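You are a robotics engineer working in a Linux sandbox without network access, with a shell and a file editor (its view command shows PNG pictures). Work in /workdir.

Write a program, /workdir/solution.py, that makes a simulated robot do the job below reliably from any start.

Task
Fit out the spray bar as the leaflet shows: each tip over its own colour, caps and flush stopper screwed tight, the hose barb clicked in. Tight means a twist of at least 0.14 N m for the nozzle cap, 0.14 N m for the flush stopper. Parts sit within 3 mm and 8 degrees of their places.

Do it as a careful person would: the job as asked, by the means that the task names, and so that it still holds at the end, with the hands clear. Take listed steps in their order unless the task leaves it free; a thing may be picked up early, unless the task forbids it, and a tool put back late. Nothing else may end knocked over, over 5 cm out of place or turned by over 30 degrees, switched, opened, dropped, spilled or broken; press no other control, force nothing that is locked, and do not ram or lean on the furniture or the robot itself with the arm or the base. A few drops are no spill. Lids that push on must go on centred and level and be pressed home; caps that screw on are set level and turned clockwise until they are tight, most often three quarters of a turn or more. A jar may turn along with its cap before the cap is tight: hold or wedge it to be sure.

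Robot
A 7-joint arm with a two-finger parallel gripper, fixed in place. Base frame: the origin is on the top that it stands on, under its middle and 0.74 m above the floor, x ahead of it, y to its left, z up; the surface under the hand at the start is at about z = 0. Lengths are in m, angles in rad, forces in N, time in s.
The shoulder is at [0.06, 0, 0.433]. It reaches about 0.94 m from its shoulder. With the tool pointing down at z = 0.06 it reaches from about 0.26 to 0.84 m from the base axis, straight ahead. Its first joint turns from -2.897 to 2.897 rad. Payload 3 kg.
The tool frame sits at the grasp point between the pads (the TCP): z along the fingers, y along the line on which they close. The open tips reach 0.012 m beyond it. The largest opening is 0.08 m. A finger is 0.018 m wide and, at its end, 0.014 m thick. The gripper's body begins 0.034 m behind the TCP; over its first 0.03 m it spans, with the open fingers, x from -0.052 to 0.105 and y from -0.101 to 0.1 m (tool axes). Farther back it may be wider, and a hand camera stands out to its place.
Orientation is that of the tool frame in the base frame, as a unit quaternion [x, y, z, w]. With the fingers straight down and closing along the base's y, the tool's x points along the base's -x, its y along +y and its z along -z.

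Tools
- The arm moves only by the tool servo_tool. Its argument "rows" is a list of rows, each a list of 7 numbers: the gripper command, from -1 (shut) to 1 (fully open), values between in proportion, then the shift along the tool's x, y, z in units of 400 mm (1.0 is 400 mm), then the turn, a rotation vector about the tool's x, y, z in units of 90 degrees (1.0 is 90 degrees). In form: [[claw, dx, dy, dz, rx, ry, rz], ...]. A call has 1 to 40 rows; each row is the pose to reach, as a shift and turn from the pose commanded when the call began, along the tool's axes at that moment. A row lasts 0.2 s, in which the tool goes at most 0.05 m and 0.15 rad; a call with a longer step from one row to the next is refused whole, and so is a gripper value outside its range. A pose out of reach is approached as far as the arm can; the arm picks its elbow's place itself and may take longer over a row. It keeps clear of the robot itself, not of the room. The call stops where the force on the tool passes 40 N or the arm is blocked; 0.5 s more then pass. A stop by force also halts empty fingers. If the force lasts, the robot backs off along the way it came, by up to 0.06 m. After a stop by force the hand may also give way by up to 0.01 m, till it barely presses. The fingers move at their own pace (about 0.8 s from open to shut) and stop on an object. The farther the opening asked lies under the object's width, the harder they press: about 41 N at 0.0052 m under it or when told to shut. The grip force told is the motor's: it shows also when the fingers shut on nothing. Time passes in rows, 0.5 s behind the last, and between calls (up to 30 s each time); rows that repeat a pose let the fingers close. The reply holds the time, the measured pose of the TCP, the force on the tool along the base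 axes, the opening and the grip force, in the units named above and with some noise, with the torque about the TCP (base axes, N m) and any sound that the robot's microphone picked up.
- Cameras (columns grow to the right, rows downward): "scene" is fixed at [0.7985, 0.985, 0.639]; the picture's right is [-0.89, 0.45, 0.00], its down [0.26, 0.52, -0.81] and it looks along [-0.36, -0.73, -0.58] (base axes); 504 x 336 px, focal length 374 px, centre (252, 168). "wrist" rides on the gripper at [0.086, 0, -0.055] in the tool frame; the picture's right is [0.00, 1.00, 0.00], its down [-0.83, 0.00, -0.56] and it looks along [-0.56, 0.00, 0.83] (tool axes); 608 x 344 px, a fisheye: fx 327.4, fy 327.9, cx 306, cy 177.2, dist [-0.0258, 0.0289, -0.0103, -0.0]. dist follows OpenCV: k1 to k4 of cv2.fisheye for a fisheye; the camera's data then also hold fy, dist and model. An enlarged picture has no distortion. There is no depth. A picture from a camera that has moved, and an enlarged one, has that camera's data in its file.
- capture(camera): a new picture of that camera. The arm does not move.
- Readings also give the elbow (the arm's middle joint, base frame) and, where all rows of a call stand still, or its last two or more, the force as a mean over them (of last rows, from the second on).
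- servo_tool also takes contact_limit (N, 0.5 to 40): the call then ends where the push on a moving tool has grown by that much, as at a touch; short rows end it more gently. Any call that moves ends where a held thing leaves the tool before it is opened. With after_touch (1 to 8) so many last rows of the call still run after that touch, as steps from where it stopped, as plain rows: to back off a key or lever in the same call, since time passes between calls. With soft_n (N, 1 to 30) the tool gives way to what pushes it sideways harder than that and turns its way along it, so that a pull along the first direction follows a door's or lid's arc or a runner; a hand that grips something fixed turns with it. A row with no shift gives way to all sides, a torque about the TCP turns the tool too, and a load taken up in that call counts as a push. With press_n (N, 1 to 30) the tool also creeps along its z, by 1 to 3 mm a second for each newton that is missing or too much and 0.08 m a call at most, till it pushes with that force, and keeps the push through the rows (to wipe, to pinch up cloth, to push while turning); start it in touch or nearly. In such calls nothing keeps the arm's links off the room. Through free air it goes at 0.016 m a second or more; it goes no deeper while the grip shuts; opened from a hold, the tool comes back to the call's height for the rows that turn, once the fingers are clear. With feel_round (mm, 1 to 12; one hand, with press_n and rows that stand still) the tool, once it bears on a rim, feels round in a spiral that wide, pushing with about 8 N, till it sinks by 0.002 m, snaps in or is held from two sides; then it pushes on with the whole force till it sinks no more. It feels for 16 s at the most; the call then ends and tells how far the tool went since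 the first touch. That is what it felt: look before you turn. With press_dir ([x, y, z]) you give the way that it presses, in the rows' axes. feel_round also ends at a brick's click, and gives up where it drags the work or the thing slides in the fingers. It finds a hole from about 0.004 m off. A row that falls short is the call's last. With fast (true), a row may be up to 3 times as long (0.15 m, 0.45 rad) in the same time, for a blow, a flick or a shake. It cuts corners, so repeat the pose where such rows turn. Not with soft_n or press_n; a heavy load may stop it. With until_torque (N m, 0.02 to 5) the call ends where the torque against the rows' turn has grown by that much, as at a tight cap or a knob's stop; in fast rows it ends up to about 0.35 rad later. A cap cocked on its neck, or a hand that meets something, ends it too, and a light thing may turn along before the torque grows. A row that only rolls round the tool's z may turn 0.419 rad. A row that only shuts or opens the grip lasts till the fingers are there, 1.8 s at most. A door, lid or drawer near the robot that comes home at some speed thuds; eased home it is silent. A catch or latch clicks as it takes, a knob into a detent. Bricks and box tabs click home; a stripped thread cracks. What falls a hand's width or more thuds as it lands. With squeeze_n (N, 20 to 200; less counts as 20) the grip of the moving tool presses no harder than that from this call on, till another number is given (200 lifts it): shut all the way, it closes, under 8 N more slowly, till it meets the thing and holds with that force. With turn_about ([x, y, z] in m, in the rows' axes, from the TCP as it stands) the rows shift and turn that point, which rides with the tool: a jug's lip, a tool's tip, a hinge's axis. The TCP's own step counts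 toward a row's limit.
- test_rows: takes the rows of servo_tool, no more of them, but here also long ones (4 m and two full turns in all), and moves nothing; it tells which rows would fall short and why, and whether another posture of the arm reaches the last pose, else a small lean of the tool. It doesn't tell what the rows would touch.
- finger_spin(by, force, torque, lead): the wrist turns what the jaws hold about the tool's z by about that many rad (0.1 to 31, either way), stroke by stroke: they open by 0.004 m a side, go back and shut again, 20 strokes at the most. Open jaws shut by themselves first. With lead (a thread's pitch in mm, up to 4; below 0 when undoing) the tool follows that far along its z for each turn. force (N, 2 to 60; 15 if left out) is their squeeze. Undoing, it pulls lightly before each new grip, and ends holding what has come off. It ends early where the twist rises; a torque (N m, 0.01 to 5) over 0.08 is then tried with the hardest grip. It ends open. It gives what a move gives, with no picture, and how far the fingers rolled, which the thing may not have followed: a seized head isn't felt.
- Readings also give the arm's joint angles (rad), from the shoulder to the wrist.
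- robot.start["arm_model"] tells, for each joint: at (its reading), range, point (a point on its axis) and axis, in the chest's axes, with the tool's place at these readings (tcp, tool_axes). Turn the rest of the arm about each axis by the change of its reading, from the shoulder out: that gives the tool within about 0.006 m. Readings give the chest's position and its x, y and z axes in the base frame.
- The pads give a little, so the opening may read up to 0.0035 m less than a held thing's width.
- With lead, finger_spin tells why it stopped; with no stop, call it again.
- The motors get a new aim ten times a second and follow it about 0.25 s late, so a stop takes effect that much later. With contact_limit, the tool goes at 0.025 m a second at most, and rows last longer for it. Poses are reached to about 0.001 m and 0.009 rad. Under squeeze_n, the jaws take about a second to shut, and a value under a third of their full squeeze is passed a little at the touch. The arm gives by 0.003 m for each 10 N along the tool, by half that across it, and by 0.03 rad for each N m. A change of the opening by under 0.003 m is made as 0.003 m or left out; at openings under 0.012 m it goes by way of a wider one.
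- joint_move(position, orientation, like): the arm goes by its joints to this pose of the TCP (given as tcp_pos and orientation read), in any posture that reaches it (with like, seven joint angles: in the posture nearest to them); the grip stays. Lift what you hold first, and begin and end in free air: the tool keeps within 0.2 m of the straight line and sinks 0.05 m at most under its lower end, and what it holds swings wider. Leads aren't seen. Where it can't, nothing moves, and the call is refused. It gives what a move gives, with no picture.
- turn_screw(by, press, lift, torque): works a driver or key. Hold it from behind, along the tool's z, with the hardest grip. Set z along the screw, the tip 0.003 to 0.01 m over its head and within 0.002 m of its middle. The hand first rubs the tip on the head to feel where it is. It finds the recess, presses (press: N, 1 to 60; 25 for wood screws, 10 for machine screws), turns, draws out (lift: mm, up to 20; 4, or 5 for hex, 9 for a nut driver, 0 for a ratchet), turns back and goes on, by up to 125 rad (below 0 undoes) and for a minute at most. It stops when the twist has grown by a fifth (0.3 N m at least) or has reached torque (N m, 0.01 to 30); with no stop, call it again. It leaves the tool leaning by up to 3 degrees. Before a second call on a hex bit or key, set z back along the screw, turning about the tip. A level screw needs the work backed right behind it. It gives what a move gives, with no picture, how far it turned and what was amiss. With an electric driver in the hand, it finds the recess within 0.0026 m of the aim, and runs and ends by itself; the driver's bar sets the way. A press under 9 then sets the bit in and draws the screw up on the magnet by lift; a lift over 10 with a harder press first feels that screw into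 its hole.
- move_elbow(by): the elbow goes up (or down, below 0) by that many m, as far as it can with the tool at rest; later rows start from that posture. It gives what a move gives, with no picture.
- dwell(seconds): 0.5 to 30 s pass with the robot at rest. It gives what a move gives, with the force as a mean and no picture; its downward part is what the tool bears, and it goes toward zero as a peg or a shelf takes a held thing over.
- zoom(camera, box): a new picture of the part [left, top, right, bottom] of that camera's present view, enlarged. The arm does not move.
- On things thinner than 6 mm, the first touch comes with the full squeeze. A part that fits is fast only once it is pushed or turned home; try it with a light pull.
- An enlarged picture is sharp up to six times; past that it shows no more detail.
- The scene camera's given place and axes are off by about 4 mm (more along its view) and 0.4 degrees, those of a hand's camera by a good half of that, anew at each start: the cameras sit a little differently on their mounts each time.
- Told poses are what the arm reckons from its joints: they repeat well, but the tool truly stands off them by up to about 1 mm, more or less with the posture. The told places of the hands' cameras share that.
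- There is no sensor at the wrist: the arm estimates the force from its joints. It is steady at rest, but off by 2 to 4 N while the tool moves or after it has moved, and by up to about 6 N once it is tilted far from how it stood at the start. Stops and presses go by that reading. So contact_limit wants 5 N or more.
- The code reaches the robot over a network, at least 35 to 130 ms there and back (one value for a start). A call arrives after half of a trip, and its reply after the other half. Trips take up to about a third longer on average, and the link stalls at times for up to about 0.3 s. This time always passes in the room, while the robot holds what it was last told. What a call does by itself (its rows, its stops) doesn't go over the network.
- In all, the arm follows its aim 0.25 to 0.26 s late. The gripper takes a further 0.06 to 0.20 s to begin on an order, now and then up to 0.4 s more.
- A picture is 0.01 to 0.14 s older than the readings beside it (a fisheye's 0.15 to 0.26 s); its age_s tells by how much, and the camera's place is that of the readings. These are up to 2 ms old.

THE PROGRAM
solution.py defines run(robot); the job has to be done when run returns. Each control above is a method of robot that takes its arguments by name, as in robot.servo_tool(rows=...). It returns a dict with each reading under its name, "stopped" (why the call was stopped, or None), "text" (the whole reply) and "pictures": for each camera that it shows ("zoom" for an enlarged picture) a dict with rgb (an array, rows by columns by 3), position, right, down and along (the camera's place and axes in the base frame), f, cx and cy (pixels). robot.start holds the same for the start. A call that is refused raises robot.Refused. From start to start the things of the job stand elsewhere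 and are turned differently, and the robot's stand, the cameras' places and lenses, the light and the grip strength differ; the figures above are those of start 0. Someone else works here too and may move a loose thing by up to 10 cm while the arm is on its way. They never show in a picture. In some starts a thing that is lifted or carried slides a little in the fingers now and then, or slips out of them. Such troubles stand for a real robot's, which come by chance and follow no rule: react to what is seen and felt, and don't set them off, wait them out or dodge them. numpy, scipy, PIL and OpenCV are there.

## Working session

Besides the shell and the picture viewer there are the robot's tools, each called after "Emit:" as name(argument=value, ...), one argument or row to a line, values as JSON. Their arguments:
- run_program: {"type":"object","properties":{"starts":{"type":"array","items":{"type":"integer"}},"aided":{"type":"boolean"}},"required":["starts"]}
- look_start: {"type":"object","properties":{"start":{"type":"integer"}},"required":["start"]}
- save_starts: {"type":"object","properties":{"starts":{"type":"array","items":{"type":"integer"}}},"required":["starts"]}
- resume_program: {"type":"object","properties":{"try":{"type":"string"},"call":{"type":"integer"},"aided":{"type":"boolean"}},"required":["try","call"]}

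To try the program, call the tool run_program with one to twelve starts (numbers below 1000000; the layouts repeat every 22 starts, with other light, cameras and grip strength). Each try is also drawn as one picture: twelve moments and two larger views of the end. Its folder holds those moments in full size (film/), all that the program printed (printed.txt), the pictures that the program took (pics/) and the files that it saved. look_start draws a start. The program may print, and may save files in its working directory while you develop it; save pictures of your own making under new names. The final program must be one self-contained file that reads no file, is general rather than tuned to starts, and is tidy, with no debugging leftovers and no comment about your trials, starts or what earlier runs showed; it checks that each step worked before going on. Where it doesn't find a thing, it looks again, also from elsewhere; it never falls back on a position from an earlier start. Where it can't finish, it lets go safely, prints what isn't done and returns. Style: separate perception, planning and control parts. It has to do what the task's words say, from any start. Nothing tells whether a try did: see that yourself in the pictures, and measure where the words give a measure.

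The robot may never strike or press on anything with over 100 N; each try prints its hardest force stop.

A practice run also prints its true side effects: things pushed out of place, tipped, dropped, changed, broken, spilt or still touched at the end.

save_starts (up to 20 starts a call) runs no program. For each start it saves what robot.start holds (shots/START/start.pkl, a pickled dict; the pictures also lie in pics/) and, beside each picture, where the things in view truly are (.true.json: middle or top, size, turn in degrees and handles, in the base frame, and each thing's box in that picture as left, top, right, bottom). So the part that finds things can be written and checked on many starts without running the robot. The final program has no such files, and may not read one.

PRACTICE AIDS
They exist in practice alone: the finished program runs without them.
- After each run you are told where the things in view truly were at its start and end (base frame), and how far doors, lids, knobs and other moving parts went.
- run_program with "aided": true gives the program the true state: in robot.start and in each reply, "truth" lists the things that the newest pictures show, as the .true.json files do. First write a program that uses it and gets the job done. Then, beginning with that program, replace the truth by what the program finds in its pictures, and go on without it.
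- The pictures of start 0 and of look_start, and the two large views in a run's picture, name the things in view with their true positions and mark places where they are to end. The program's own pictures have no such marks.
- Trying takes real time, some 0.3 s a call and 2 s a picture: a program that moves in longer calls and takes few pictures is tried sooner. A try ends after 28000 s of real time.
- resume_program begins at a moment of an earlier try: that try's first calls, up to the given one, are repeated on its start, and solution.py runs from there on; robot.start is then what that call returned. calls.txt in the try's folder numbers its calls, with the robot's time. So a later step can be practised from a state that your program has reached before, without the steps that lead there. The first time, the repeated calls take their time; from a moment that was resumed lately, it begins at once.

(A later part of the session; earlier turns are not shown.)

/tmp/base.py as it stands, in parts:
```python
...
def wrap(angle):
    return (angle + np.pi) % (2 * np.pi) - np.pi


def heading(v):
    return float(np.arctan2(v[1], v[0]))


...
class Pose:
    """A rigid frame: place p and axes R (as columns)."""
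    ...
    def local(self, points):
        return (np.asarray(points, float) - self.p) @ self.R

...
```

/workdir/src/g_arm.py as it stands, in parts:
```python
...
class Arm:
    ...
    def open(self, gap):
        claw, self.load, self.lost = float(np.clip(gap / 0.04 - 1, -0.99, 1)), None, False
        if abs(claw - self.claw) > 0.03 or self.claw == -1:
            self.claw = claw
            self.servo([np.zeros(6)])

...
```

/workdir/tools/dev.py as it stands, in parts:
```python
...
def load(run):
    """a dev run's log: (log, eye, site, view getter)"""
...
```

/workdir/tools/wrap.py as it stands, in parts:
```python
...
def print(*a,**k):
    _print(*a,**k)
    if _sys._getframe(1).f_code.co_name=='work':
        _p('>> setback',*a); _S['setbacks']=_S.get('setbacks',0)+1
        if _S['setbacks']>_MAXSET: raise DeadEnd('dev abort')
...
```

```bash
cd /workdir && grep -n -E "^>> " runs/053_start254/trace.txt | sed -n 28,140p | cut -c1-150
```

```text
407:>> check_seat <strainer [ 272.8 -434.8   70.4] fl53.8 tilt0 yaw0 m1.00>
414:>> do strainer third nozzle
429:>> pick <strainer [ 522.7 -441.6    7.5] fl-0.2 tilt82 yaw141 m0.81> chain
442:>> put [ 336.6 -498.3   53.8] third nozzle
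458:>> check_seat <strainer [ 336.6 -498.3   70.4] fl53.8 tilt0 yaw-60 m1.00>
462:>> do seal first nozzle
476:>> pick <seal [ 477.7 -611.5   16.5] fl15.0 tilt0 yaw-2 m0.96> chain
496:>> DROP route seal [ 268. -488.  195.] bar frame [ 34. -41. 195.]
501:>> setback seal, first nozzle: DROP
502:>> scan [ 0.2684 -0.4879  0.1947]
508:>> do strainer first nozzle
509:>> check_seat <strainer [ 209.1 -371.3   70.4] fl53.8 tilt0 yaw-57 m1.00>
517:>> do strainer middle nozzle
518:>> check_seat <strainer [ 272.8 -434.8   70.4] fl53.8 tilt0 yaw-1 m1.00>
525:>> do strainer third nozzle
526:>> check_seat <strainer [ 336.6 -498.3   70.4] fl53.8 tilt0 yaw-58 m1.00>
533:>> do seal first nozzle
549:>> pick <seal [ 513.6 -646.7   16.5] fl15.0 tilt0 yaw-2 m0.85> chain
565:>> put [ 209.1 -371.3   78.8] first nozzle
577:>> check_seal <seal [ 209.1 -371.3   80.3] fl78.8 tilt0 yaw-45 m1.00> first nozzle
591:>> do seal middle nozzle
605:>> pick <seal [ 549.1 -681.9   16.5] fl15.0 tilt0 yaw1 m0.97> chain
620:>> put [ 272.8 -434.8   78.8] middle nozzle
633:>> check_seal <seal [ 272.8 -434.8   80.3] fl78.8 tilt0 yaw45 m1.00> middle nozzle
647:>> do seal third nozzle
669:>> scan [ 0.4326 -0.6513  0.0113]
689:>> shove <seal [ 266.4 -707.6    1.3] fl-0.2 tilt0 yaw4 m0.86>
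696:>> drag <way [ 260.2 -673.9   15.2] c4.1 pitch-0 yaw-150 n4 gap34>
705:>> scan [ 0.2664 -0.7076  0.0013]
724:>> shove <seal [ 271.2 -715.1    1.3] fl-0.2 tilt0 yaw-2 m0.98>
732:>> push <way [ 273.8 -689.2   16.2] c8.2 pitch-49 yaw75 n4 gap0>
739:>> scan [ 0.2712 -0.7151  0.0013]
760:>> shove <seal [ 261.2 -710.9    1.3] fl-0.2 tilt0 yaw-2 m0.96>
767:>> drag <way [ 244.6 -658.5   15.3] c14.1 pitch-0 yaw-150 n4 gap78>
776:>> scan [ 0.2612 -0.7109  0.0013]
798:>> shove <seal [ 263.5 -709.4    1.3] fl-0.1 tilt0 yaw-1 m0.97>
805:>> drag <way [ 313.8 -723.6   15.3] c13.0 pitch-0 yaw-120 n4 gap78>
814:>> scan [ 0.2635 -0.7094  0.0013]
822:>> setback seal, third nozzle: it can't be taken so that it fits
823:>> do strainer third nozzle
824:>> check_seat <strainer [ 336.6 -498.3   70.4] fl53.8 tilt0 yaw-58 m1.00>
832:>> do seal first nozzle
833:>> check_seal <seal [ 209.1 -371.3   80.3] fl78.8 tilt0 yaw-45 m1.00> first nozzle
849:>> do seal middle nozzle
850:>> check_seal <seal [ 272.8 -434.8   80.3] fl78.8 tilt0 yaw45 m1.00> middle nozzle
864:>> do seal third nozzle
879:>> shove <seal [ 263.7 -710.1    1.3] fl-0.2 tilt0 yaw3 m0.98>
884:>> push <way [ 313.3 -742.5   32.5] c13.8 pitch-0 yaw-135 n4 gap78>
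891:>> scan [ 0.2637 -0.7101  0.0013]
911:>> shove <seal [ 266.1 -712.9    1.3] fl-0.2 tilt0 yaw-0 m0.97>
918:>> push <way [ 247.7 -677.6   32.5] c15.0 pitch-0 yaw-135 n4 gap78>
925:>> scan [ 0.2661 -0.7129  0.0013]
953:>> scan [ 0.1725 -0.5044  0.0112]
973:>> shove <seal [ 271.7 -727.5    2.3] fl-0.2 tilt7 yaw-1 m0.76>
977:>> setback seal, third nozzle: no free way leads there
978:>> do strainer third nozzle
979:>> check_seat <strainer [ 336.6 -498.3   70.4] fl53.8 tilt0 yaw-56 m1.00>
989:>> do seal first nozzle
990:>> check_seal <seal [ 209.1 -371.3   80.3] fl78.8 tilt0 yaw-45 m1.00> first nozzle
1007:>> do seal middle nozzle
1008:>> check_seal <seal [ 272.8 -434.8   80.3] fl78.8 tilt0 yaw45 m1.00> middle nozzle
1022:>> do seal third nozzle
1044:>> scan [ 0.2079 -0.5343  0.0078]
1065:>> shove <seal [ 271.8 -727.8    1.3] fl-0.2 tilt0 yaw-2 m0.78>
1069:>> setback seal, third nozzle: no free way leads there
1070:>> do strainer third nozzle
1071:>> check_seat <strainer [ 336.6 -498.3   70.4] fl53.8 tilt0 yaw-57 m1.00>
1081:>> do seal first nozzle
1082:>> check_seal <seal [ 209.1 -371.3   80.3] fl78.8 tilt0 yaw-45 m1.00> first nozzle
1097:>> do seal middle nozzle
1098:>> check_seal <seal [ 272.8 -434.8   80.3] fl78.8 tilt0 yaw45 m1.00> middle nozzle
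1111:>> do seal third nozzle
1128:>> shove <seal [ 270.8 -727.5    1.3] fl-0.2 tilt0 yaw3 m0.88>
1132:>> setback seal, third nozzle: no free way leads there
1133:>> do strainer third nozzle
1134:>> check_seat <strainer [ 336.6 -498.3   70.4] fl53.8 tilt0 yaw-57 m0.95>
1144:>> do seal first nozzle
1145:>> check_seal <seal [ 209.1 -371.3   80.3] fl78.8 tilt0 yaw-45 m1.00> first nozzle
1158:>> do seal middle nozzle
1159:>> check_seal <seal [ 272.8 -434.8   80.3] fl78.8 tilt0 yaw45 m1.00> middle nozzle
1172:>> do seal third nozzle
1189:>> shove <seal [ 271.1 -727.9    1.3] fl-0.2 tilt0 yaw-5 m0.90>
1193:>> setback seal, third nozzle: no free way leads there
1194:>> do strainer third nozzle
1195:>> check_seat <strainer [ 336.6 -498.3   70.4] fl53.8 tilt0 yaw-57 m0.97>
1205:>> do seal first nozzle
1206:>> check_seal <seal [ 209.1 -371.3   80.3] fl78.8 tilt0 yaw-45 m1.00> first nozzle
1221:>> do seal middle nozzle
1222:>> check_seal <seal [ 272.8 -434.8   80.3] fl78.8 tilt0 yaw45 m1.00> middle nozzle
1235:>> do seal third nozzle
1252:>> shove <seal [ 271.6 -727.6    1.3] fl-0.2 tilt0 yaw0 m0.89>
1256:>> setback seal, third nozzle: no free way leads there
1257:>> do strainer third nozzle
1258:>> check_seat <strainer [ 336.6 -498.3   70.4] fl53.8 tilt0 yaw-57 m0.98>
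1268:>> do seal first nozzle
1269:>> check_seal <seal [ 209.1 -371.3   80.3] fl78.8 tilt0 yaw-45 m1.00> first nozzle
1282:>> do seal middle nozzle
1283:>> check_seal <seal [ 272.8 -434.8   80.3] fl78.8 tilt0 yaw45 m1.00> middle nozzle
1296:>> do seal third nozzle
1313:>> shove <seal [ 270.8 -727.8    1.3] fl-0.2 tilt0 yaw1 m0.91>
1317:>> setback seal, third nozzle: no free way leads there
1318:>> do strainer third nozzle
1319:>> check_seat <strainer [ 336.6 -498.3   70.4] fl53.8 tilt0 yaw-57 m0.96>
1329:>> do seal first nozzle
1330:>> check_seal <seal [ 209.1 -371.3   80.3] fl78.8 tilt0 yaw-45 m1.00> first nozzle
1345:>> do seal middle nozzle
1346:>> check_seal <seal [ 272.8 -434.8   80.3] fl78.8 tilt0 yaw45 m1.00> middle nozzle
1359:>> FAIL seal third nozzle too many tries
1361:>> clear_bar 
1362:>> do yellow tip first nozzle
1377:>> pick <yellow tip [  97.7 -277.2    7.4] fl-0.2 tilt0 yaw1 m0.90> chain
1400:>> DROP hover yellow tip [ 209. -372.  146.] bar frame [-89.  -1. 146.]
1405:>> setback yellow tip, first nozzle: DROP
```

```bash
cd /workdir && export PYTHONPATH=$PYTHONPATH:. OPENBLAS_NUM_THREADS=1 && sed -n 647,822p runs/053_start254/trace.txt | grep -vE "steer dq|fit \[" | cut -c1-190 | head -120; grep -n "LEAFLET" src/*.py | head
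```

```text
>> do seal third nozzle
     #309 servo 15  t637 [ 433.3 -645.6   95.6] F [0.5, 1.2, 0.2] Mz 0.19 gap 23.7 q7 -2.217   (3.3s)
   go [30] -> <way [ 433.4 -646.5   97.2] c0.1 pitch-9 yaw80 n1 gap24> (3.3s)
     #310 view 80
     #311 servo 16  t642 [ 377.5 -589.4  199.2] F [0.9, 0.9, -1.2] Mz 0.16 gap 23.7 q7 -0.876   (2.8s)
     #312 servo 9  t645 [ 437.5 -659.4   97.3] F [0.7, -0.2, -0.1] Mz 0.19 gap 23.7 q7 -0.061   (2.3s)
   go [30] -> <way [ 437.9 -660.7   98. ] c0.3 pitch-9 yaw-60 n1 gap24> (5.2s)
     #313 view 81
     #314 servo 4  t647 [ 438.  -658.8  177.9] F [1.8, 1.1, -1.1] Mz 0.23 gap 23.7 q7 -0.077   (1.5s)
     #315 joint 0  t650 [ 385.  -585.3  199.7] F [2.4, 0.5, -0.8] Mz 0.23 gap 23.7 q7 1.127 qerr0.03  (1.9s)
     #316 servo 6  t652 [ 446.1 -648.4  101.6] F [2.0, -0.1, -0.1] Mz 0.2 gap 23.7 q7 1.709   (1.5s)
   go [30] -> <way [ 446.  -649.2  102.1] c0.7 pitch3 yaw-160 n1 gap24> (5.0s)
     #317 view 82
   take_in <view 80> -> None (0.5s)
   take_in <view 81> -> None (0.4s)
   take_in <view 82> -> None (0.2s)
   examine <seal [ 432.6 -651.3   11.3] fl9.9 tilt0 yaw-0 m0.73> -> None (23.6s)
>> scan [ 0.4326 -0.6513  0.0113]
     #318 servo 1  t656 [ 445.7 -648.3  101.5] F [1.9, 0.6, -0.1] Mz 0.24 gap 79.7 q7 1.707   (1.9s)
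     #319 servo 8  t658 [ 427.1 -653.1  267.9] F [1.9, 1.2, -0.3] Mz 0.09 gap 79.7 q7 1.367   (1.5s)
   go [30] -> <way [ 427.3 -653.4  268.8] c0.5 pitch-27 yaw-160 n1 gap80> (3.4s)
     #320 view 83
   take_in <view 83> -> None (1.2s)
     #321 servo 11  t662 [ 265.2 -705.8   92.8] F [2.9, 0.9, -0.2] Mz 0.07 gap 79.7 q7 1.262   (2.8s)
   go [30] -> <way [ 265.6 -707.1   93.2] c0.0 pitch-9 yaw-160 n1 gap80> (2.8s)
     #322 view 84
     #323 servo 19  t668 [ 147.7 -392.5  199.9] F [0.4, -1.8, 0.5] Mz 0.23 gap 79.7 q7 0.38   (3.2s)
     #324 servo 20  t672 [ 270.5 -704.3   85.5] F [2.5, 2.9, -0.8] Mz 0.13 gap 79.7 q7 -1.346   (3.9s)
   go [30] -> <way [ 270.9 -705.4   86.7] c0.3 pitch-9 yaw20 n1 gap80> (7.1s)
     #325 view 85
   take_in <view 84> -> None (0.1s)
   take_in <view 85> -> None (0.1s)
   examine <seal [ 270.2 -705.4    7.4] fl5.9 tilt0 yaw1 m0.96> -> <seal [ 266.4 -707.6    1.3] fl-0.2 tilt0 yaw4 m0.86> (14.9s)
>> shove <seal [ 266.4 -707.6    1.3] fl-0.2 tilt0 yaw4 m0.86>
     #326 servo 1  t683 [ 270.9 -704.    85.4] F [2.3, 3.8, -0.3] Mz 0.31 gap 33.6 q7 -1.344   (5.4s)
     #327 servo 19  t687 [ 290.6 -636.4  200. ] F [1.2, 0.3, -1.4] Mz 0.1 gap 33.6 q7 0.365   (3.2s)
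     #328 servo 10  t690 [ 307.8 -645.7   65.6] F [1.4, 0.4, 0.9] Mz 0.3 gap 33.6 q7 1.251   (1.8s)
   go generator -> <way [ 260.2 -673.9   15.2] c4.1 pitch-0 yaw-150 n4 gap34> (20.4s)
>> drag <way [ 260.2 -673.9   15.2] c4.1 pitch-0 yaw-150 n4 gap34>
     #330 servo 28 {'contact_limit': 7} t696 [ 259.7 -672.7   17.7] F [0.5, 0.9, 0.1] Mz 0.27 gap 33.6 q7 1.175   (3.9s)
   feel_along [[ 307.8 -646.3   65.2] [ 307.8 -646.3   18.2] [ 260.2 -673.9   18.2]] 0.0030 -> 0.0000 (3.9s)
     #331 servo 10 {'contact_limit': 5} t699 [ 260.1 -673.3   14.4] F [0.2, 1.9, 2.8] Mz 0.16 gap 33.5 q7 1.176  ['stopped in row 10: the force on the tool changed by as much as was asked; t
   feel_along [[ 260.2 -673.9   18.2] [ 260.2 -673.9   11.2]] -> 0.0038 (1.9s)
     #332 servo 1  t700 [ 260.5 -673.4   13.9] F [0.1, 1.9, 4.0] Mz 0.09 gap 33.5 q7 1.176   (0.8s)
     #333 servo 28 {'contact_limit': 18} t706 [ 307.3 -645.5   12. ] F [-0.6, 0.9, -0.6] Mz 0.18 gap 33.6 q7 1.241   (4.1s)
     #334 servo 1  t707 [ 308.1 -645.7   17.1] F [-0.1, 1.8, -0.9] Mz 0.2 gap 33.6 q7 1.243   (0.6s)
     #335 servo 4  t708 [ 307.5 -645.8   64.4] F [-1.3, 2.3, -2.3] Mz 0.24 gap 33.6 q7 1.237   (0.9s)
>> scan [ 0.2664 -0.7076  0.0013]
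     #336 servo 1  t710 [ 307.7 -645.2   64.6] F [1.5, 1.6, -0.7] Mz 0.15 gap 79.9 q7 1.237   (0.8s)
     #337 servo 11  t713 [ 225.1 -707.1  264.6] F [1.6, 2.0, 0.6] Mz -0.08 gap 79.9 q7 1.239   (1.8s)
   go [30] -> <way [ 225.7 -707.8  265.7] c0.1 pitch-34 yaw180 n1 gap80> (2.7s)
     #338 view 86
   take_in <view 86> -> None (2.1s)
     #339 joint 0  t717 [ 222.1 -663.7  200.5] F [0.9, 2.2, 0.9] Mz 0.15 gap 79.9 q7 1.623 qerr0.01  (1.9s)
     #340 servo 6  t718 [ 266.6 -715.2   95.3] F [1.0, 1.5, 2.1] Mz 0.1 gap 79.9 q7 1.337   (1.2s)
   go [30] -> <way [ 266.8 -715.8   95.2] c0.1 pitch-9 yaw-160 n1 gap80> (3.1s)
     #341 view 87
     #342 servo 11  t722 [ 276.5 -683.3   81.3] F [-0.1, 0.9, -0.2] Mz 0.3 gap 79.9 q7 0.728   (2.2s)
   go [30] -> <way [ 277.  -683.7   81.6] c1.3 pitch16 yaw-100 n1 gap80> (2.3s)
     #343 view 88
   take_in <view 87> -> None (0.3s)
   take_in <view 88> -> None (0.3s)
   examine <seal [ 271.4 -714.1    9.3] fl7.9 tilt0 yaw0 m0.97> -> <seal [ 271.2 -715.1    1.3] fl-0.2 tilt0 yaw-2 m0.98> (11.9s)
>> shove <seal [ 271.2 -715.1    1.3] fl-0.2 tilt0 yaw-2 m0.98>
     #344 servo 1  t734 [ 276.4 -683.3   80.9] F [-0.1, 1.0, -0.4] Mz 0.29 gap 0.1 q7 0.73   (8.0s)
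     #345 servo 4  t735 [ 276.7 -682.2  171.6] F [1.1, 0.2, -2.3] Mz 0.05 gap 0.1 q7 0.689   (1.0s)
     #346 joint 0  t738 [ 300.3 -698.6  172.2] F [1.1, 1.9, -0.6] Mz 0.22 gap 0.1 q7 -0.979 qerr0.04  (2.4s)
     #347 servo 4  t740 [ 300.5 -697.7   88.7] F [2.7, 3.1, -0.2] Mz 0.15 gap 0.1 q7 -0.817   (1.0s)
   go generator -> <way [ 273.8 -689.2   16.2] c8.2 pitch-49 yaw75 n4 gap0> (26.4s)
>> push <way [ 273.8 -689.2   16.2] c8.2 pitch-49 yaw75 n4 gap0>
     #349 servo 26 {'contact_limit': 7} t746 [ 293.5 -723.1   15.9] F [2.5, 0.1, 0.4] Mz 0.09 gap 0.1 q7 -0.859   (4.4s)
   feel_along [[ 300.7 -698.2   89.1] [ 300.7 -698.2   39.1] [ 293.9 -723.8   16.2]] 0.0040 -> 0.0000 (4.4s)
     #350 servo 20 {'contact_limit': 12} t750 [ 273.5 -688.5   15.9] F [2.8, -1.6, -0.2] Mz 0.1 gap 0.1 q7 -0.637   (3.9s)
     #351 servo 4  t752 [ 293.8 -723.    15.8] F [-0.3, 0.4, -0.1] Mz 0.16 gap 0.1 q7 -0.864   (1.1s)
     #352 servo 3  t753 [ 300.7 -697.1   38.7] F [-0.2, 0.6, 0.8] Mz 0.11 gap 0.1 q7 -0.759   (0.8s)
     #353 servo 5  t755 [ 300.3 -697.8   88.3] F [1.1, 0.0, -1.4] Mz 0.07 gap 0.1 q7 -0.82   (1.0s)
>> scan [ 0.2712 -0.7151  0.0013]
     #354 servo 1  t756 [ 300.3 -698.    88.2] F [1.1, 0.0, -1.2] Mz 0.06 gap 79.9 q7 -0.819   (1.1s)
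     #355 servo 8  t758 [ 283.3 -641.   257.9] F [1.4, 0.6, -0.3] Mz -0.18 gap 79.9 q7 -1.307   (1.4s)
   go [30] -> <way [ 284.  -641.2  258.2] c0.6 pitch-42 yaw80 n1 gap80> (2.5s)
     #356 view 89
   take_in <view 89> -> None (1.1s)
     #357 servo 25  t766 [ 258.8 -710.   153.6] F [0.8, 1.8, 0.5] Mz 0.08 gap 79.9 q7 0.417   (4.1s)
     #358 servo 11  t769 [ 271.9 -701.2   92.6] F [-0.1, 0.2, 0.6] Mz 0.29 gap 79.9 q7 1.182   (1.9s)
   go [30] -> <way [ 271.8 -701.9   92.9] c0.8 pitch3 yaw-140 n1 gap80> (6.0s)
     #359 view 90
     #360 servo 8  t772 [ 261.6 -648.2  198.9] F [0.7, 1.8, 0.2] Mz 0.26 gap 79.9 q7 0.415   (1.7s)
     #361 servo 16  t776 [ 283.9 -710.6   84. ] F [0.7, 1.4, -1.1] Mz 0.1 gap 79.9 q7 -0.942   (2.7s)
   go [30] -> <way [ 284.6 -711.1   84. ] c0.8 pitch-22 yaw0 n1 gap80> (4.4s)
     #362 view 91
   take_in <view 90> -> None (0.1s)
   take_in <view 91> -> None (0.1s)
   examine <seal [ 261.2 -710.8    8. ] fl6.6 tilt0 yaw-0 m0.84> -> <seal [ 261.2 -710.9    1.3] fl-0.2 tilt0 yaw-2 m0.96> (15.2s)
>> shove <seal [ 261.2 -710.9    1.3] fl-0.2 tilt0 yaw-2 m0.96>
     #363 servo 1  t784 [ 284.2 -710.2   83.5] F [0.3, 1.4, -0.9] Mz 0.14 gap 79.9 q7 -0.941   (4.2s)
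     #364 servo 17  t788 [ 297.8 -632.   199.2] F [0.7, 0.9, -0.1] Mz 0.0 gap 79.9 q7 0.555   (3.3s)
     #365 servo 9  t790 [ 292.  -630.    64.3] F [0.5, 0.5, 0.6] Mz 0.1 gap 79.9 q7 1.346   (1.9s)
   go generator -> <way [ 244.6 -658.5   15.3] c14.1 pitch-0 yaw-150 n4 gap78> (16.3s)
>> drag <way [ 244.6 -658.5   15.3] c14.1 pitch-0 yaw-150 n4 gap78>
     #367 servo 28 {'contact_limit': 7} t797 [ 244.4 -657.3   17.4] F [0.7, 2.5, -0.4] Mz 0.0 gap 79.9 q7 1.276   (4.1s)
   feel_along [[ 292.2 -630.9   65.3] [ 292.2 -630.9   18.3] [ 244.6 -658.5   18.3]] 0.0030 -> 0.0000 (4.1s)
     #368 servo 10 {'contact_limit': 5} t800 [ 245.2 -658.2   14.3] F [1.1, 2.3, 1.8] Mz 0.23 gap 79.9 q7 1.274  ['stopped in row 10: the force on the tool changed by as much as was asked; t
   feel_along [[ 244.6 -658.5   18.3] [ 244.6 -658.5   11.3]] -> 0.0037 (2.3s)
     #369 servo 1  t800 [ 244.9 -657.9   13.7] F [0.9, 2.2, 3.4] Mz 0.13 gap 79.8 q7 1.274   (1.5s)
     #370 servo 28 {'contact_limit': 18} t807 [ 291.9 -629.8   12.1] F [-2.5, 1.5, -0.5] Mz 0.13 gap 79.9 q7 1.344   (5.2s)
     #371 servo 1  t808 [ 292.5 -629.9   17.1] F [0.3, 3.1, -0.4] Mz 0.08 gap 79.9 q7 1.344   (0.8s)
     #372 servo 4  t809 [ 292.5 -630.    64.1] F [0.5, 2.3, 1.1] Mz 0.21 gap 79.9 q7 1.34   (1.0s)
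>> scan [ 0.2612 -0.7109  0.0013]
     #373 servo 1  t810 [ 292.4 -630.1   64. ] F [0.6, 2.2, 1.3] Mz 0.19 gap 79.9 q7 1.34   (0.7s)
     #374 servo 5  t812 [ 292.4 -628.6  171.3] F [1.1, 1.7, -1.9] Mz 0.06 gap 79.9 q7 1.353   (1.1s)
     #375 joint 0  t813 [ 220.6 -711.1  266. ] F [2.2, 2.2, -0.5] Mz -0.09 gap 79.9 q7 1.251 qerr0.02  (1.4s)
   go [30] -> <way [ 220.5 -711.   265.7] c0.1 pitch-34 yaw180 n1 gap80> (3.2s)
     #376 view 92
   take_in <view 92> -> None (1.2s)
     #377 joint 0  t817 [ 259.  -711.8  175.6] F [0.2, 1.4, 0.5] Mz 0.2 gap 79.9 q7 1.026 qerr0.02  (2.7s)
     #378 servo 4  t818 [ 259.8 -711.4   95. ] F [0.7, 2.4, 1.9] Mz 0.22 gap 79.9 q7 1.011   (1.1s)
   go [30] -> <way [ 259.5 -711.8   95.9] c0.1 pitch-9 yaw-140 n1 gap80> (3.9s)
     #379 view 93
     #380 servo 20  t824 [ 144.2 -393.8  199.8] F [1.5, 1.0, 0.8] Mz 0.09 gap 79.9 q7 0.183   (4.8s)
     #381 servo 19  t828 [ 267.6 -706.9   86.4] F [1.7, 2.5, 1.4] Mz 0.24 gap 79.9 q7 -1.318   (3.7s)
src/b_shapes.py:240:LEAFLET_WIDTH, LEAFLET_SLOPE = 0.42, np.array([0, -0.187, 0.265])
src/b_shapes.py:241:LEAFLET = Piece(np.vstack([corners((-212, 212), (2, -195), (0,)), corners((-212, 212), (-185, -195), (267,))]), None)
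src/d_find.py:142:        half, side = LEAFLET_WIDTH / 2, np.array([1.0, 0, 0])
src/d_find.py:144:        flank = np.linspace(0.1, 0.9, 8)[:, None] * LEAFLET_SLOPE
src/d_find.py:145:        inner = [lower + border * unit(LEAFLET_SLOPE)] + [flank + s * (half - border) * side for s in (-1, 1)]
src/d_find.py:402:        leaflet = [(LEAFLET, self.leaflet)] if self.leaflet else []
src/f_plan.py:584:    padded = [(piece, site.bar.pose) for piece in BEYOND] + ([(LEAFLET, site.leaflet)] if site.leaflet else [])
```

```bash
cd /workdir && cat src/b_shapes.py
```

```text
# ---------------------------------------------------------------------------- shapes

class Piece:
    """A convex lump of one colour; corners are given in mm."""

    def __init__(self, corners, paint):
        hull = ConvexHull(np.asarray(corners, float) * MM)
        self.points = hull.points[hull.vertices]
        self.planes = np.unique(np.round(hull.equations, 6), axis=0)
        self.paint = paint

    def entry(self, origin, rays):
        """How far along each ray the piece begins; infinite where the ray misses it."""
        slope = rays @ self.planes[:, :3].T
        far = -(origin @ self.planes[:, :3].T + self.planes[:, 3]) / np.where(slope == 0, 1e-12, slope)
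        enter = np.where(slope < 0, far, 0).max(-1)
        leave = np.where(slope >= 0, far, np.inf).min(-1)
        return np.where(enter < leave, enter, np.inf)


def skin(piece, step):
    """Points all over a piece's surface, about a step apart."""
    dots = [piece.points]
    for triangle in piece.points[ConvexHull(piece.points).simplices]:
        n = int(np.ceil(2 * np.linalg.norm(triangle - np.roll(triangle, 1, 0), axis=1).max() / step))
        dots.append(np.array([(i, j, n - i - j) for i in range(n + 1) for j in range(n + 1 - i)]) @ triangle / n)
    dots = np.vstack(dots)
    tree, wanted = cKDTree(dots), np.ones(len(dots), bool)
    for k, dot in enumerate(dots):
        if wanted[k]:
            near = np.array(tree.query_ball_point(dot, 0.8 * step))
            wanted[near[(near > k) & (near >= len(piece.points))]] = False
    return dots[wanted]


def ring(radius, height, count=40):
    angle = np.arange(count) * 2 * np.pi / count
    return np.stack([radius * np.cos(angle), radius * np.sin(angle), np.full(count, height)], 1)


def lathe(paint, *profile):
    return Piece(np.vstack([ring(radius, height) for radius, height in profile]), paint)


def corners(x, y, z):
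    return np.array([[a, b, c] for a in x for b in y for c in z], float)


def slab(paint, x, y, z, rounding):
    inner = corners(*[(low + rounding, high - rounding) for low, high in (x, y, z)])
    ball = rounding * unit([p for p in corners(*[(-1, 0, 1)] * 3) if p.any()])
    return Piece((inner[:, None] + ball).reshape(-1, 3), paint)


@dataclass(frozen=True)
class Hold:
    """Where the pads may take a part to fit it (mm, along its axis from its lower end)."""
    span: tuple              # the stretch that the pads touch
    width: float
    lowest: float            # the fingers stay above this place
    across: tuple = None     # the line on which the pads close and its leeway (degrees); None: any


@dataclass(frozen=True, eq=False)
class Kind:
    """A sort of part. Its frame lies in its lower end, with z along its axis."""
    name: str
    paint: str
    pieces: tuple
    rests: tuple             # tilt and spin (degrees) in which it lies still
    holds: tuple
    heights: tuple           # of its lower end over the table (mm): where the port begins to guide it, set on, home
    winged: bool = False

    @cached_property
    def points(self):
        return np.vstack([piece.points for piece in self.pieces])

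    @cached_property
    def skin(self):
        return np.vstack([skin(piece, 1.5 * MM) for piece in self.pieces])

    @cached_property
    def centre(self):
        return UP * self.points[:, 2].max() / 2

    @cached_property
    def size(self):
        return float(np.linalg.norm(self.points - self.centre, axis=1).max())

    @property
    def slants(self):
        """Tilts and spins in which it may lean on something; a plain ring is the same either way up."""
        tilts = (28, 55) if len(self.pieces) == 1 else (28, 55, 128, 152)
        return tuple(itertools.product(tilts, (0, 45, 90, 135) if self.winged else (0,)))

    def rest_axes(self, rest):
        tilt, spin = np.radians(rest)
        return turn([tilt, 0, 0]) @ turn(spin * UP)

    def resting(self, place, R):
        """The pose with these axes whose middle is over the place and whose lowest point is level with it."""
        middle = R @ self.centre
        return Pose(np.asarray(place) - [middle[0], middle[1], (self.points @ R[2]).min()], R)


def tip_kind(paint):
    return Kind(f"{paint} tip", paint,
                (lathe(paint, (8.5, 0), (8.5, 2.2)), lathe(paint, (6.2, 2.2), (6.2, 13.8), (5.1, 15)),
                 lathe(None, (3.2, 14.9), (3.2, 15.1))),
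                ((0, 0), (101, 0), (180, 0)), (Hold((7, 13.8), 12.4, lowest=5.5),), (85, 82, 82))


STRAINER = Kind("strainer", "blue",
                (lathe("blue", (3.9, 0), (5.6, 1.7), (5.6, 3.2)), lathe(None, (5.75, 3.2), (5.75, 22.2)),
                 lathe("blue", (8.45, 22.2), (8.45, 25.1)), lathe("blue", (4, 25.1), (4, 32), (3.2, 33)),
                 lathe(None, (2.8, 32.9), (2.8, 33.1))),
                ((0, 0), (82, 0), (180, 0)),
                (Hold((26, 32), 8, lowest=26.4), Hold((22.2, 25.1), 17, lowest=20)), (70, 54, 54))
SEAL = Kind("seal", "black",
            (lathe("black", (8.5, 0), (8.5, 2.9)),),
            ((0, 0), (90, 0)), (Hold((0, 2.9), 17, lowest=-1.9),), (85.8, 79, 79))
# The seal as the pads may squash it, which close along its y.
OVALS = tuple(replace(SEAL, pieces=(Piece(SEAL.points / MM * [1 + (1 - share) / 4, share, 1], "black"),))
              for share in (0.95, 1.0, 0.9, 0.85))
TIPS = {paint: tip_kind(paint) for paint in ("yellow", "purple", "green", "orange")}
CAP = Kind("cap", "red",
           (lathe("red", (14.9, 0), (14.9, 19.2), (14.1, 20)), slab("red", (-21.8, 21.8), (-2.5, 2.5), (3, 19), 1.2)),
           ((0, 0), (180, 0), (90, 37), (90, 0), (90, -37)),
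           (Hold((7, 19), 30, lowest=6, across=(90, 40)), Hold((7, 18), 43.6, lowest=6, across=(0, 16))),
           (74.5, 72, 68), winged=True)
BARB = Kind("hose barb", "white",
            (lathe("white", (4, 0), (5, 1), (5, 14)), lathe("white", (8.5, 13.8), (9, 14.3), (9, 23.2), (8.1, 24)),
             lathe("white", (4.3, 24), (4.3, 29)),
             *(lathe("white", (5.4, z), (4.25, z + 17 / 3)) for z in 29 + 17 / 3 * np.arange(3))),
            ((90, 0), (0, 0)), (Hold((14.5, 23), 18, lowest=9), Hold((29, 41), 10.5, lowest=25)), (58.5, 49, 48))
STOPPER = Kind("flush stopper", "brass",
               (lathe("brass", (5, 0), (5.85, 0.9), (5.85, 9)), lathe("brass", (10, 9), (10, 13)),
                slab("brass", (-15, 15), (-3, 3), (13, 28), 2)),
               ((114, 0), (0, 0)), (Hold((15, 26), 30, lowest=8, across=(0, 0)),), (61, 59, 53), winged=True)
KINDS = (STRAINER, SEAL, *TIPS.values(), CAP, BARB, STOPPER)

# How the upright hand takes a part to drive it home (mm): the TCP's height over its lower end, and the opening.
UPRIGHT_HOLDS = {CAP: (18, 56), STOPPER: (27, 44), BARB: (38, 26)}
PITCH = 2 * MM


@dataclass(eq=False)
class Thing:
    kind: Kind
    pose: Pose
    match: float = 1.0       # how well the pictures bore it out, from 0 to 1

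    @property
    def middle(self):
        return self.pose.apply(self.kind.centre)

    @property
    def floor(self):
        return float(self.pose.apply(self.kind.points)[:, 2].min())

    @property
    def standing(self):
        return self.pose.axis[2] > 0.9

    @property
    def perched(self):
        """Whether it sits on a peg or a port, with free air round its lower end."""
        return self.floor > 0.009

    @property
    def solids(self):
        return [(piece, self.pose) for piece in self.kind.pieces]


@dataclass(frozen=True)
class Port:
    """An opening on top of the bar (mm): its place along the bar, its rim's height, its bore."""
    name: str
    along: float
    top: float
    bore: float


NOZZLES = (Port("first nozzle", -90, 76, 6), Port("middle nozzle", 0, 76, 6), Port("third nozzle", 90, 76, 6))
FLUSH, INLET = Port("FLUSH", -168, 62, 6.1), Port("IN", 168, 62, 5)
PORTS = (FLUSH, *NOZZLES, INLET)
CHAMFER = 0.6
KNOB = np.array([0, 31.5, 32.5]) * MM


def rod(axis, middle, radius, ends):
    """A round lump that lies along one of the frame's axes."""
    points = np.vstack([ring(radius * 1.02, end, 12) @ turn(np.pi / 12 * UP) for end in ends])
    return Piece(np.roll(points, axis + 1, axis=1) + middle, None)


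def block(x, y, z):
    return Piece(corners(x, y, z), None)


# The bar's frame lies on the table under the middle nozzle, x towards IN, y towards the knobs.
BAR = ([rod(0, (0, 0, 32.5), 11, (-195, 195))]
       + [rod(0, (0, 0, 32.5), 12.5, ends) for ends in ((-203, -190), (190, 203))]
       + [block((p.along - 14, p.along + 14), (-16, 16), (16.5, 52)) for p in NOZZLES]
       + [block((p.along - 13, p.along + 13), (-15.5, 15.5), (17.5, 49)) for p in (FLUSH, INLET)]
       + [rod(2, (p.along, 0, 0), 11.5, (48, p.top)) for p in PORTS]
       + [rod(1, (p.along, 0, 32.5), radius, ends) for p in NOZZLES
          for radius, ends in ((7.5, (15, 26)), (12.5, (25, 38)))]
       + [block((x - 9, x + 9), (-17.5, 17.5), (0, 49)) for x in (-130, 130)]
       + [block((x - 9, x + 9), (-36, 36), (0, 6)) for x in (-130, 130)])

PLATE = 5 * MM
SHOULDER = 15.2 * MM         # of the pegs that the seals lie on


@dataclass(frozen=True)
class Rack:
    """A plate with pegs and sockets, screwed to the table square to the bar (mm, in the bar's axes)."""
    place: tuple
    size: tuple
    studs: tuple             # x, y, radius and height of each, from the plate's middle

    @cached_property
    def pieces(self):
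        """The plate is drawn a little low, since the fingers may go right down to it."""
        return (block(*((-side / 2, side / 2) for side in self.size), (0, PLATE / MM - 1.3)),
                *(rod(2, (x, y, 0), radius, (PLATE / MM, top)) for x, y, radius, top in self.studs))


RACKS = (Rack((320, -10), (140, 110),
              tuple((x, *stud) for x in (-50, 0, 50) for stud in ((31, 5.5, 15), (31, 3.6, 20), (-30, 9.1, 16)))),
         Rack((-334.5, -49.5), (175, 49),
              tuple((x, 0, *stud) for x in (-67.5, -22.5, 22.5, 67.5) for stud in ((5.8, 11), (3.6, 16)))),
         Rack((0, -115), (102, 46), ((-26, 0, 9.2, 13), (26, 0, 8.4, 19))))

# The leaflet's frame lies under the middle of its lower edge, y towards the reader.
LEAFLET_WIDTH, LEAFLET_SLOPE = 0.42, np.array([0, -0.187, 0.265])
LEAFLET = Piece(np.vstack([corners((-212, 212), (2, -195), (0,)), corners((-212, 212), (-185, -195), (267,))]), None)

# What stands beside and behind the leaflet is not looked at, so the arm stays out of there; then comes the wall.
BEYOND = (block((-900, 900), (-900, -360), (0, 260)), block((-900, 900), (-900, -490), (0, 1200)))

# One finger in the tool's axes, from its pad's face outwards.
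FINGER = Piece(np.vstack([corners((-9.2, 9.2), (0, 14), (12.5, -5)),
                          corners((-10.5, 10.5), (3, 26.5), (-24, -40))]), None)
# Three straight edges of a finger's dark pad, by their ends: at the tip, on the outside and at the rear.
PAD_EDGES = np.array([[(7.08, 2.5, 11.11), (7.08, 7, 11.11)],
                      [(8.75, 9.45, 6), (8.75, 9.45, -3.5)],
                      [(-8.92, 6, -5.22), (-8.92, 1.5, -5.22)]]) * MM
HAND = (block((-20, 20), (-102, 101), (-60, -34)), block((-31, 31), (-102, 101), (-108, -60)),
        block((-52, -29), (-17, 17), (-81, -45)),
        Piece([(x, y, z) for x, z in ((96, -47), (109, -67), (72, -63), (85, -83), (30, -86), (30, -98))
               for y in (-13, 13)], None))


def fingers(tool, gap):
    return [(FINGER, tool @ Pose(R @ [0, gap / 2, 0], R)) for R in (np.eye(3), np.diag([-1.0, -1.0, 1.0]))]


# The robot's stand in the base frame, and the berth that the hand has to give its body.
STAND = [(piece, Pose(np.zeros(3), np.eye(3))) for piece in (
    block((-200, 157), (-137, 227), (64, 107)), rod(2, (0, 0, 0), 125, (0, 240)),
    rod(2, (60, 0, 0), 70, (240, 500)), rod(2, (-150, 170, 0), 40, (100, 1200)))]
BERTH = (rod(2, (60, 0, 0), 98, (100, 500)), Pose(np.zeros(3), np.eye(3)))
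```

```bash
cd /workdir && cat tools/dev.py | head -60; sed -n 125,175p src/d_find.py; python3 - <<'E'
import json,glob
f=sorted(glob.glob('shots/*/pics/*scene*.true.json'))[:1] or sorted(glob.glob('shots/*/*scene*.true.json'))[:1]
print(f)
for t in json.load(open(f[0])) if f else []:
    if 'leaf' in str(t).lower(): print(t)
E
ls runs | tail -30
```

```text
"""exec'd by the offline scripts: loads src and adds drawing helpers"""
import glob,pickle,sys,time
for _f in sorted(glob.glob('src/[a-z]_*.py')): exec(compile(open(_f).read(),_f,'exec'))
from tools.data import *
from tools.mont import mont
np.set_printoptions(precision=4,suppress=True,linewidth=170)
def view_of(l,eye): return View(l['pic'],tool_pose(l['arm']),l['arm']['finger_gap'],eye)
def bgr(v): return np.ascontiguousarray(v.rgb[...,::-1])
def draw_solids(im,v,solids,c=(0,255,0)):
    for piece,pose in solids:
        cv2.polylines(im,[cv2.convexHull(np.round(np.clip(v.project(pose.apply(piece.points)),-1e4,1e4)*16).astype(np.int32))],True,c,1,cv2.LINE_AA,4)
    return im
def draw_thing(im,v,t,c=(0,255,0),others=()):
    _,px,_=outline(v,t,others)
    for p in px: cv2.circle(im,tuple(np.round(p*16).astype(int)),10,c,-1,cv2.LINE_AA,4)
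    return im
def crop(im,c,h,out=None):
    o=out or 2*h; z=o/(2*h)
    return cv2.warpAffine(im,np.array([[z,0,o/2-z*c[0]],[0,z,o/2-z*c[1]]]),(o,o),flags=cv2.INTER_CUBIC)
def label(im,t,row=0): cv2.putText(im,t,(3,13+14*row),0,0.45,(0,255,255),1); return im
def tilt_of(p): return np.degrees(angle_between(p.axis,UP))
CAL=pickle.load(open('/workdir/tools/calib.pkl','rb'))
def setup(r):
    L=log(r); eye=Eye(L[-1]['start']); eye.learn_table([view_of(l,eye) for l in L if l['tag']=='over'])
    c=CAL[r]; eye.mount=Pose(c[0],c[1]); return L,eye,Bar(Pose(c[2],c[3]),dict(zip(NOZZLES,('yellow','purple','green'))))
def zoomed(v,P,half,out=600,gain=1.5):
    import copy; v=copy.copy(v); c=v.project(P); h=half*v.scale(P); z=out/(2*h)
    im=crop(np.clip(bgr(v)*gain,0,255).astype(np.uint8),c,h,out); v.centre=(v.centre-c)*z+out/2; v.f*=z; v.frame=np.array([out,out]); return im,v
def start0():
    L=pickle.load(open('runs/007_start0/log.pkl','rb')); eye=Eye(pickle.load(open('shots/0/start.pkl','rb')))
    eye.learn_table([view_of(l,eye) for l in L[32:]])
    bar=Bar(Pose(np.array([0.435,0.2717,0]),turn(np.pi/4*UP)),{},{})
    P=dict(F=FLUSH,Y=NOZZLES[0],P=NOZZLES[1],G=NOZZLES[2],I=INLET)
    S=[find_bore(view_of(l,eye),bar,P[l['tag'][4]],0.006) for l in L if l['tag'].startswith('port')]
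    S=[s for s in S if s and angle_between(s.view.camera.R@s.place,-UP)>0.3]
    bar,res=calibrate(eye,bar,S); return L,eye,bar,res
KN={'nozzle strainer':STRAINER,'rubber seal':SEAL,'nozzle cap':CAP,'hose barb':BARB,'flush stopper':STOPPER,**{p+' nozzle tip':k for p,k in TIPS.items()}}
LEAF={r:Pose(*x) for r,x in pickle.load(open('/workdir/tools/leaf.pkl','rb')).items()}
def true_things(r,L=None):
    """things from the truth; lying ones by the pictures"""
    L,eye,bar=setup(r); out=[]
    for t in L[-1]['truth']:
        if t['name'] not in KN: continue
        k=KN[t['name']]
        if t['tilt']==0 and not k.winged: out.append(Thing(k,Pose(np.array([*t['centre'][:2],t['foot_top_z'][0]]),np.eye(3)))); continue
        V=[view_of(l,eye) for l in L if l['tag'] in(t['name'],'survey')]; V=[v for v in V if v.holds(v.project(np.array(t['centre'])),15) and not v.cover(v.fingers,3)[tuple(v.project(np.array(t['centre'])).astype(int)[::-1])]]
        V.sort(key=lambda v:-v.f); fl=0.005*(t['foot_top_z'][0]>0.003) if t['tilt']==0 else 0.005*(t['centre'][2]>0.0125)
        f=identify(V[:1],k,np.array([*t['centre'][:2],fl]),bar.solids,0.012)
        out.append(Thing(k,f.pose.shifted([0,0,fl-f.floor]),f.match))
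    return out
KB={k.name:k for k in KINDS}
def load(run):
    """a dev run's log: (log, eye, site, view getter)"""
    r=sorted(glob.glob('runs/%s*'%run))[-1] if not run.startswith('runs') else run
    G=pickle.load(open(r+'/log.pkl','rb')); eye=Eye(G['start']); eye.table=G['table']; eye.mount=Pose(*G['mount']); site=Site()
    site.bar=Bar(Pose(*G['bar']),{}); site.leaflet=G['leaflet'] and Pose(*G['leaflet'])
    site.racks={k:Pose(site.bar.pose.apply(np.append(k.place,0)*MM),site.bar.pose.R) for k in RACKS}
    def V(n):
        l=G['views'][n]; site.loose,site.fitted=([Thing(KB[k],Pose(p,R),m) for k,p,R,m in l[x]] for x in('loose','fitted'))
        v=View(dict(rgb=cv2.imdecode(l['jpg'],1),f=l['f'],cx=l['c'][0],cy=l['c'][1]),Pose(*l['tool']),l['gap'],eye); v.n=n; v.truth=l['truth']
        errors = [x / spread, [mount.local(point) @ plane / (0.1 * MM) for point, plane in marks]]
        for s, error in zip(sightings, kinematics.errors([s.posture for s in sightings], offsets)):
            place = (error @ s.view.tool @ mount).local(trial.mouth(s.port, CHAMFER))
            errors.append((place[:2] / place[2] - s.place[:2] / s.place[2]) * place[2] / (0.15 * MM))
        return np.concatenate(errors)

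    spread = np.array([2.5 * MM, 2.5 * MM, 4 * MM, 0.004, 0.004, 0.004,      # the camera's seat
                       0.001, 0.001, 0.001, 0.001, 0.002, 0.002, 0.002,      # the joints
                       0.05, 0.05, 0.3 * MM, 0.2])                           # the bar
    solution = least_squares(misfit, np.zeros(len(spread)), x_scale=spread, loss="soft_l1", f_scale=2.5)
    offs = solution.fun[len(spread) + len(marks):].reshape(-1, 2) * 0.15 * MM
    return *unpack(solution.x), np.linalg.norm(offs, axis=1)


def find_leaflet(views, bar):
    """The leaflet stands on the table and faces the bar. Finds the pose that covers its paper best."""
    def probes(border):
        half, side = LEAFLET_WIDTH / 2, np.array([1.0, 0, 0])
        lower = np.linspace(-half + border, half - border, 16)[:, None] * side
        flank = np.linspace(0.1, 0.9, 8)[:, None] * LEAFLET_SLOPE
        inner = [lower + border * unit(LEAFLET_SLOPE)] + [flank + s * (half - border) * side for s in (-1, 1)]
        outer = [lower + [0, border, 0]] + [flank + s * (half + border) * side for s in (-1, 1)]
        return np.vstack(inner + outer), np.repeat([1.0, -1.0], 32)

    def best_of(places, angles, border):
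        points, signs = probes(border)
        scores = np.zeros((len(angles), len(places)))
        for view in views:
            vote = (view.evidence("paper") - view.evidence("table")) * ~view.cover(view.fingers)
            vote = cv2.GaussianBlur(vote, (0, 0), 0.3 * border * view.scale(bar.pose.p))
            for score, angle in zip(scores, angles):
                score += sample(vote, view.project(places[:, None] + points @ turn(angle * UP).T)) @ signs
        a, p = np.unravel_index(np.argmax(scores), scores.shape)
        return scores[a, p], places[p], angles[a]

    places = level_grid(bar.pose.p, 0.45, 0.02).reshape(-1, 3)
    facing = [(places[(bar.pose.p - places) @ flat(angle + np.pi / 2) > 0.05], [angle])
              for angle in np.radians(np.arange(0, 360, 8))]
    score, place, angle = max((best_of(*choice, 0.025) for choice in facing), key=lambda found: found[0])
    for step in (6 * MM, 2 * MM):
        places, angles = level_grid(place, 4 * step, step).reshape(-1, 3), angle + 3 * step * np.arange(-4, 5)
        score, place, angle = best_of(places, angles, 3 * MM + step)
    return Pose(place, turn(angle * UP)) if score > 20 else None


def find_rack(views, bar, rack):
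    """The pose in which the rack's plate covers a grey patch on the table best, or None.

    If the pictures bear out its drawn place beside the bar, that is the more exact.
    """
    size, pose = np.array(rack.size) * MM / 2, Pose(bar.pose.p + PLATE * UP, bar.pose.R)
['shots/0/pics/000_scene.true.json']
048_start234
048_start235
048_start236
048_start237
048_start238
048_start239
048_start240
048_start241
049_start242
049_start243
049_start244
049_start245
049_start246
049_start247
050_start248
050_start249
050_start250
050_start251
050_start252
050_start253
051_start248
052_start248
053_start254
053_start255
053_start256
053_start257
053_start258
053_start259
053_start260
053_start261
```

```bash
cd /workdir && export PYTHONPATH=$PYTHONPATH:. OPENBLAS_NUM_THREADS=1 && cat > /tmp/leaf.py <<'E'
exec(open('tools/dev.py').read())
for r in sorted(glob.glob('runs/05[03]_*')+glob.glob('runs/049_*')+glob.glob('runs/04[2-6]_*')):
    try: G=pickle.load(open(r+'/log.pkl','rb'))
    except Exception as e: continue
    if not G.get('leaflet'): print(r,'none'); continue
    L=Pose(*G['leaflet']); B=Pose(*G['bar'])
    T=[t for v in G['views'] for t in (v['truth'] or []) if 'leaf' in t['name']]
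    print(r[5:], (B.local(L.p)*1000).round(0), round(np.degrees(wrap(heading(L.R[:,0])-heading(B.R[:,0]))),1), end=' ')
    if T: print((L.local(np.array(T[0]['centre']))*1000).round(0), (L.local(np.array(T[-1]['centre']))*1000).round(0))
    else: print()
E
python3 /tmp/leaf.py | tail -45
```

```text
042_start189 [  95. -237.    0.] 0.3 [  3. -94. 133.] [  3. -94. 133.]
042_start190 [ -50. -218.    0.] 1.6 [  4. -93. 133.] [  4. -93. 133.]
042_start191 [  -0. -154.    0.] -0.7 [  1. -97. 133.] [  1. -97. 133.]
042_start192 [-106. -231.    0.] -8.1 [ -6. -97. 133.] [ -6. -97. 133.]
042_start193 [   8. -249.    0.] 2.3 [ -0. -93. 133.] [ -0. -93. 133.]
042_start194 [   5. -241.   -0.] -6.7 [ -0. -93. 133.] [ -0. -93. 133.]
042_start195 [  35. -244.    0.] 6.2 [  8. -95. 133.] [  8. -95. 133.]
042_start196 [  10. -200.    1.] -0.2 [  1. -94. 133.] [  1. -94. 133.]
042_start197 [  21. -228.    0.] -3.3 [ -0. -95. 133.] [ -0. -95. 133.]
043_start191 [  -0. -154.    0.] -0.7 [  1. -97. 133.] [  1. -97. 133.]
044_start188 [ 137. -217.    0.] -2.4 [  0. -91. 133.] [  0. -91. 133.]
045_start100 [ 139. -216.    0.] -2.3 [ -1. -93. 133.] [ -1. -93. 133.]
045_start12 [ 138. -214.    0.] -2.3 [  0. -94. 133.] [  0. -94. 133.]
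045_start122 [ 138. -213.    0.] -1.4 [ -1. -97. 133.] [ -1. -97. 133.]
045_start34 [ 136. -210.    0.] -2.0 [  1. -98. 133.] [  1. -98. 133.]
045_start56 [ 138. -215.    0.] -2.0 [ -0. -94. 133.] [ -0. -94. 133.]
045_start78 [ 137. -212.    0.] -2.0 [ -0. -97. 133.] [ -0. -97. 133.]
046_start209 [  -7. -251.   -0.] -1.3 [  3. -94. 133.] [  3. -94. 133.]
046_start210 [ 138. -211.   -0.] -2.3 [  0. -97. 133.] [  0. -97. 133.]
046_start211 [  99. -234.    0.] 0.8 [  1. -96. 133.] [  1. -96. 133.]
046_start212 [ -49. -222.    0.] 1.3 [  3. -88. 133.] [  3. -88. 133.]
046_start213 [  -7. -155.    0.] -0.7 [  8. -95. 133.] [  8. -95. 133.]
046_start214 [-111. -232.    0.] -8.8 [ -1. -95. 133.] [ -1. -95. 133.]
046_start218 [  10. -200.    0.] 0.2 [  0. -94. 133.] [  0. -94. 133.]
046_start219 [  25. -228.   -0.] -3.3 [ -3. -95. 133.] [ -3. -95. 133.]
049_start242 [  76. -181.    0.] -3.3 [  0. -99. 133.] [  0. -99. 133.]
049_start243 [ -58. -226.    0.] 4.3 [ -2. -95. 133.] [ -2. -95. 133.]
049_start244 [  55. -251.    0.] 10.0 [ -9. -91. 133.] [ -9. -91. 133.]
049_start245 [ -87. -215.   -0.] -3.3 [  3. -98. 133.] [  3. -98. 133.]
049_start246 [  22. -254.    0.] -1.6 [  5. -93. 133.] [  5. -93. 133.]
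049_start247 [  -3. -236.    0.] -0.8 [ -3. -98. 133.] [ -3. -98. 133.]
050_start248 [ 139. -239.    0.] -9.3 [  0. -89. 133.] [  0. -89. 133.]
050_start249 [  59. -245.    0.] -13.0 [  4. -92. 133.] [  4. -92. 133.]
050_start250 [ -53. -224.    0.] 7.5 [  2. -95. 133.] [  2. -95. 133.]
050_start251 [  12. -235.    0.] 6.9 [ -1. -93. 133.] [ -1. -93. 133.]
050_start252 [  84. -194.    0.] 10.3 [ -1. -94. 133.] [ -1. -94. 133.]
050_start253 [   4. -253.    0.] -0.8 [-10. -92. 133.] [-10. -92. 133.]
053_start254 [ 137. -215.    0.] -2.4 [  0. -94. 133.] [  0. -94. 133.]
053_start255 [  97. -233.    0.] 1.0 [  0. -98. 133.] [  0. -98. 133.]
053_start256 [ -50. -215.    0.] 1.6 [  4. -96. 133.] [  4. -96. 133.]
053_start257 [   4. -158.    1.] -0.6 [ -5. -94. 133.] [ -5. -94. 133.]
053_start258 [-106. -230.    0.] -8.7 [ -5. -97. 133.] [ -5. -97. 133.]
053_start259 [   6. -245.    0.] 2.4 [  3. -96. 133.] [  3. -96. 133.]
053_start260 [   4. -242.   -0.] -6.5 [  1. -90. 133.] [  1. -90. 133.]
053_start261 [  41. -243.    0.] 6.0 [  1. -95. 133.] [  1. -95. 133.]
```

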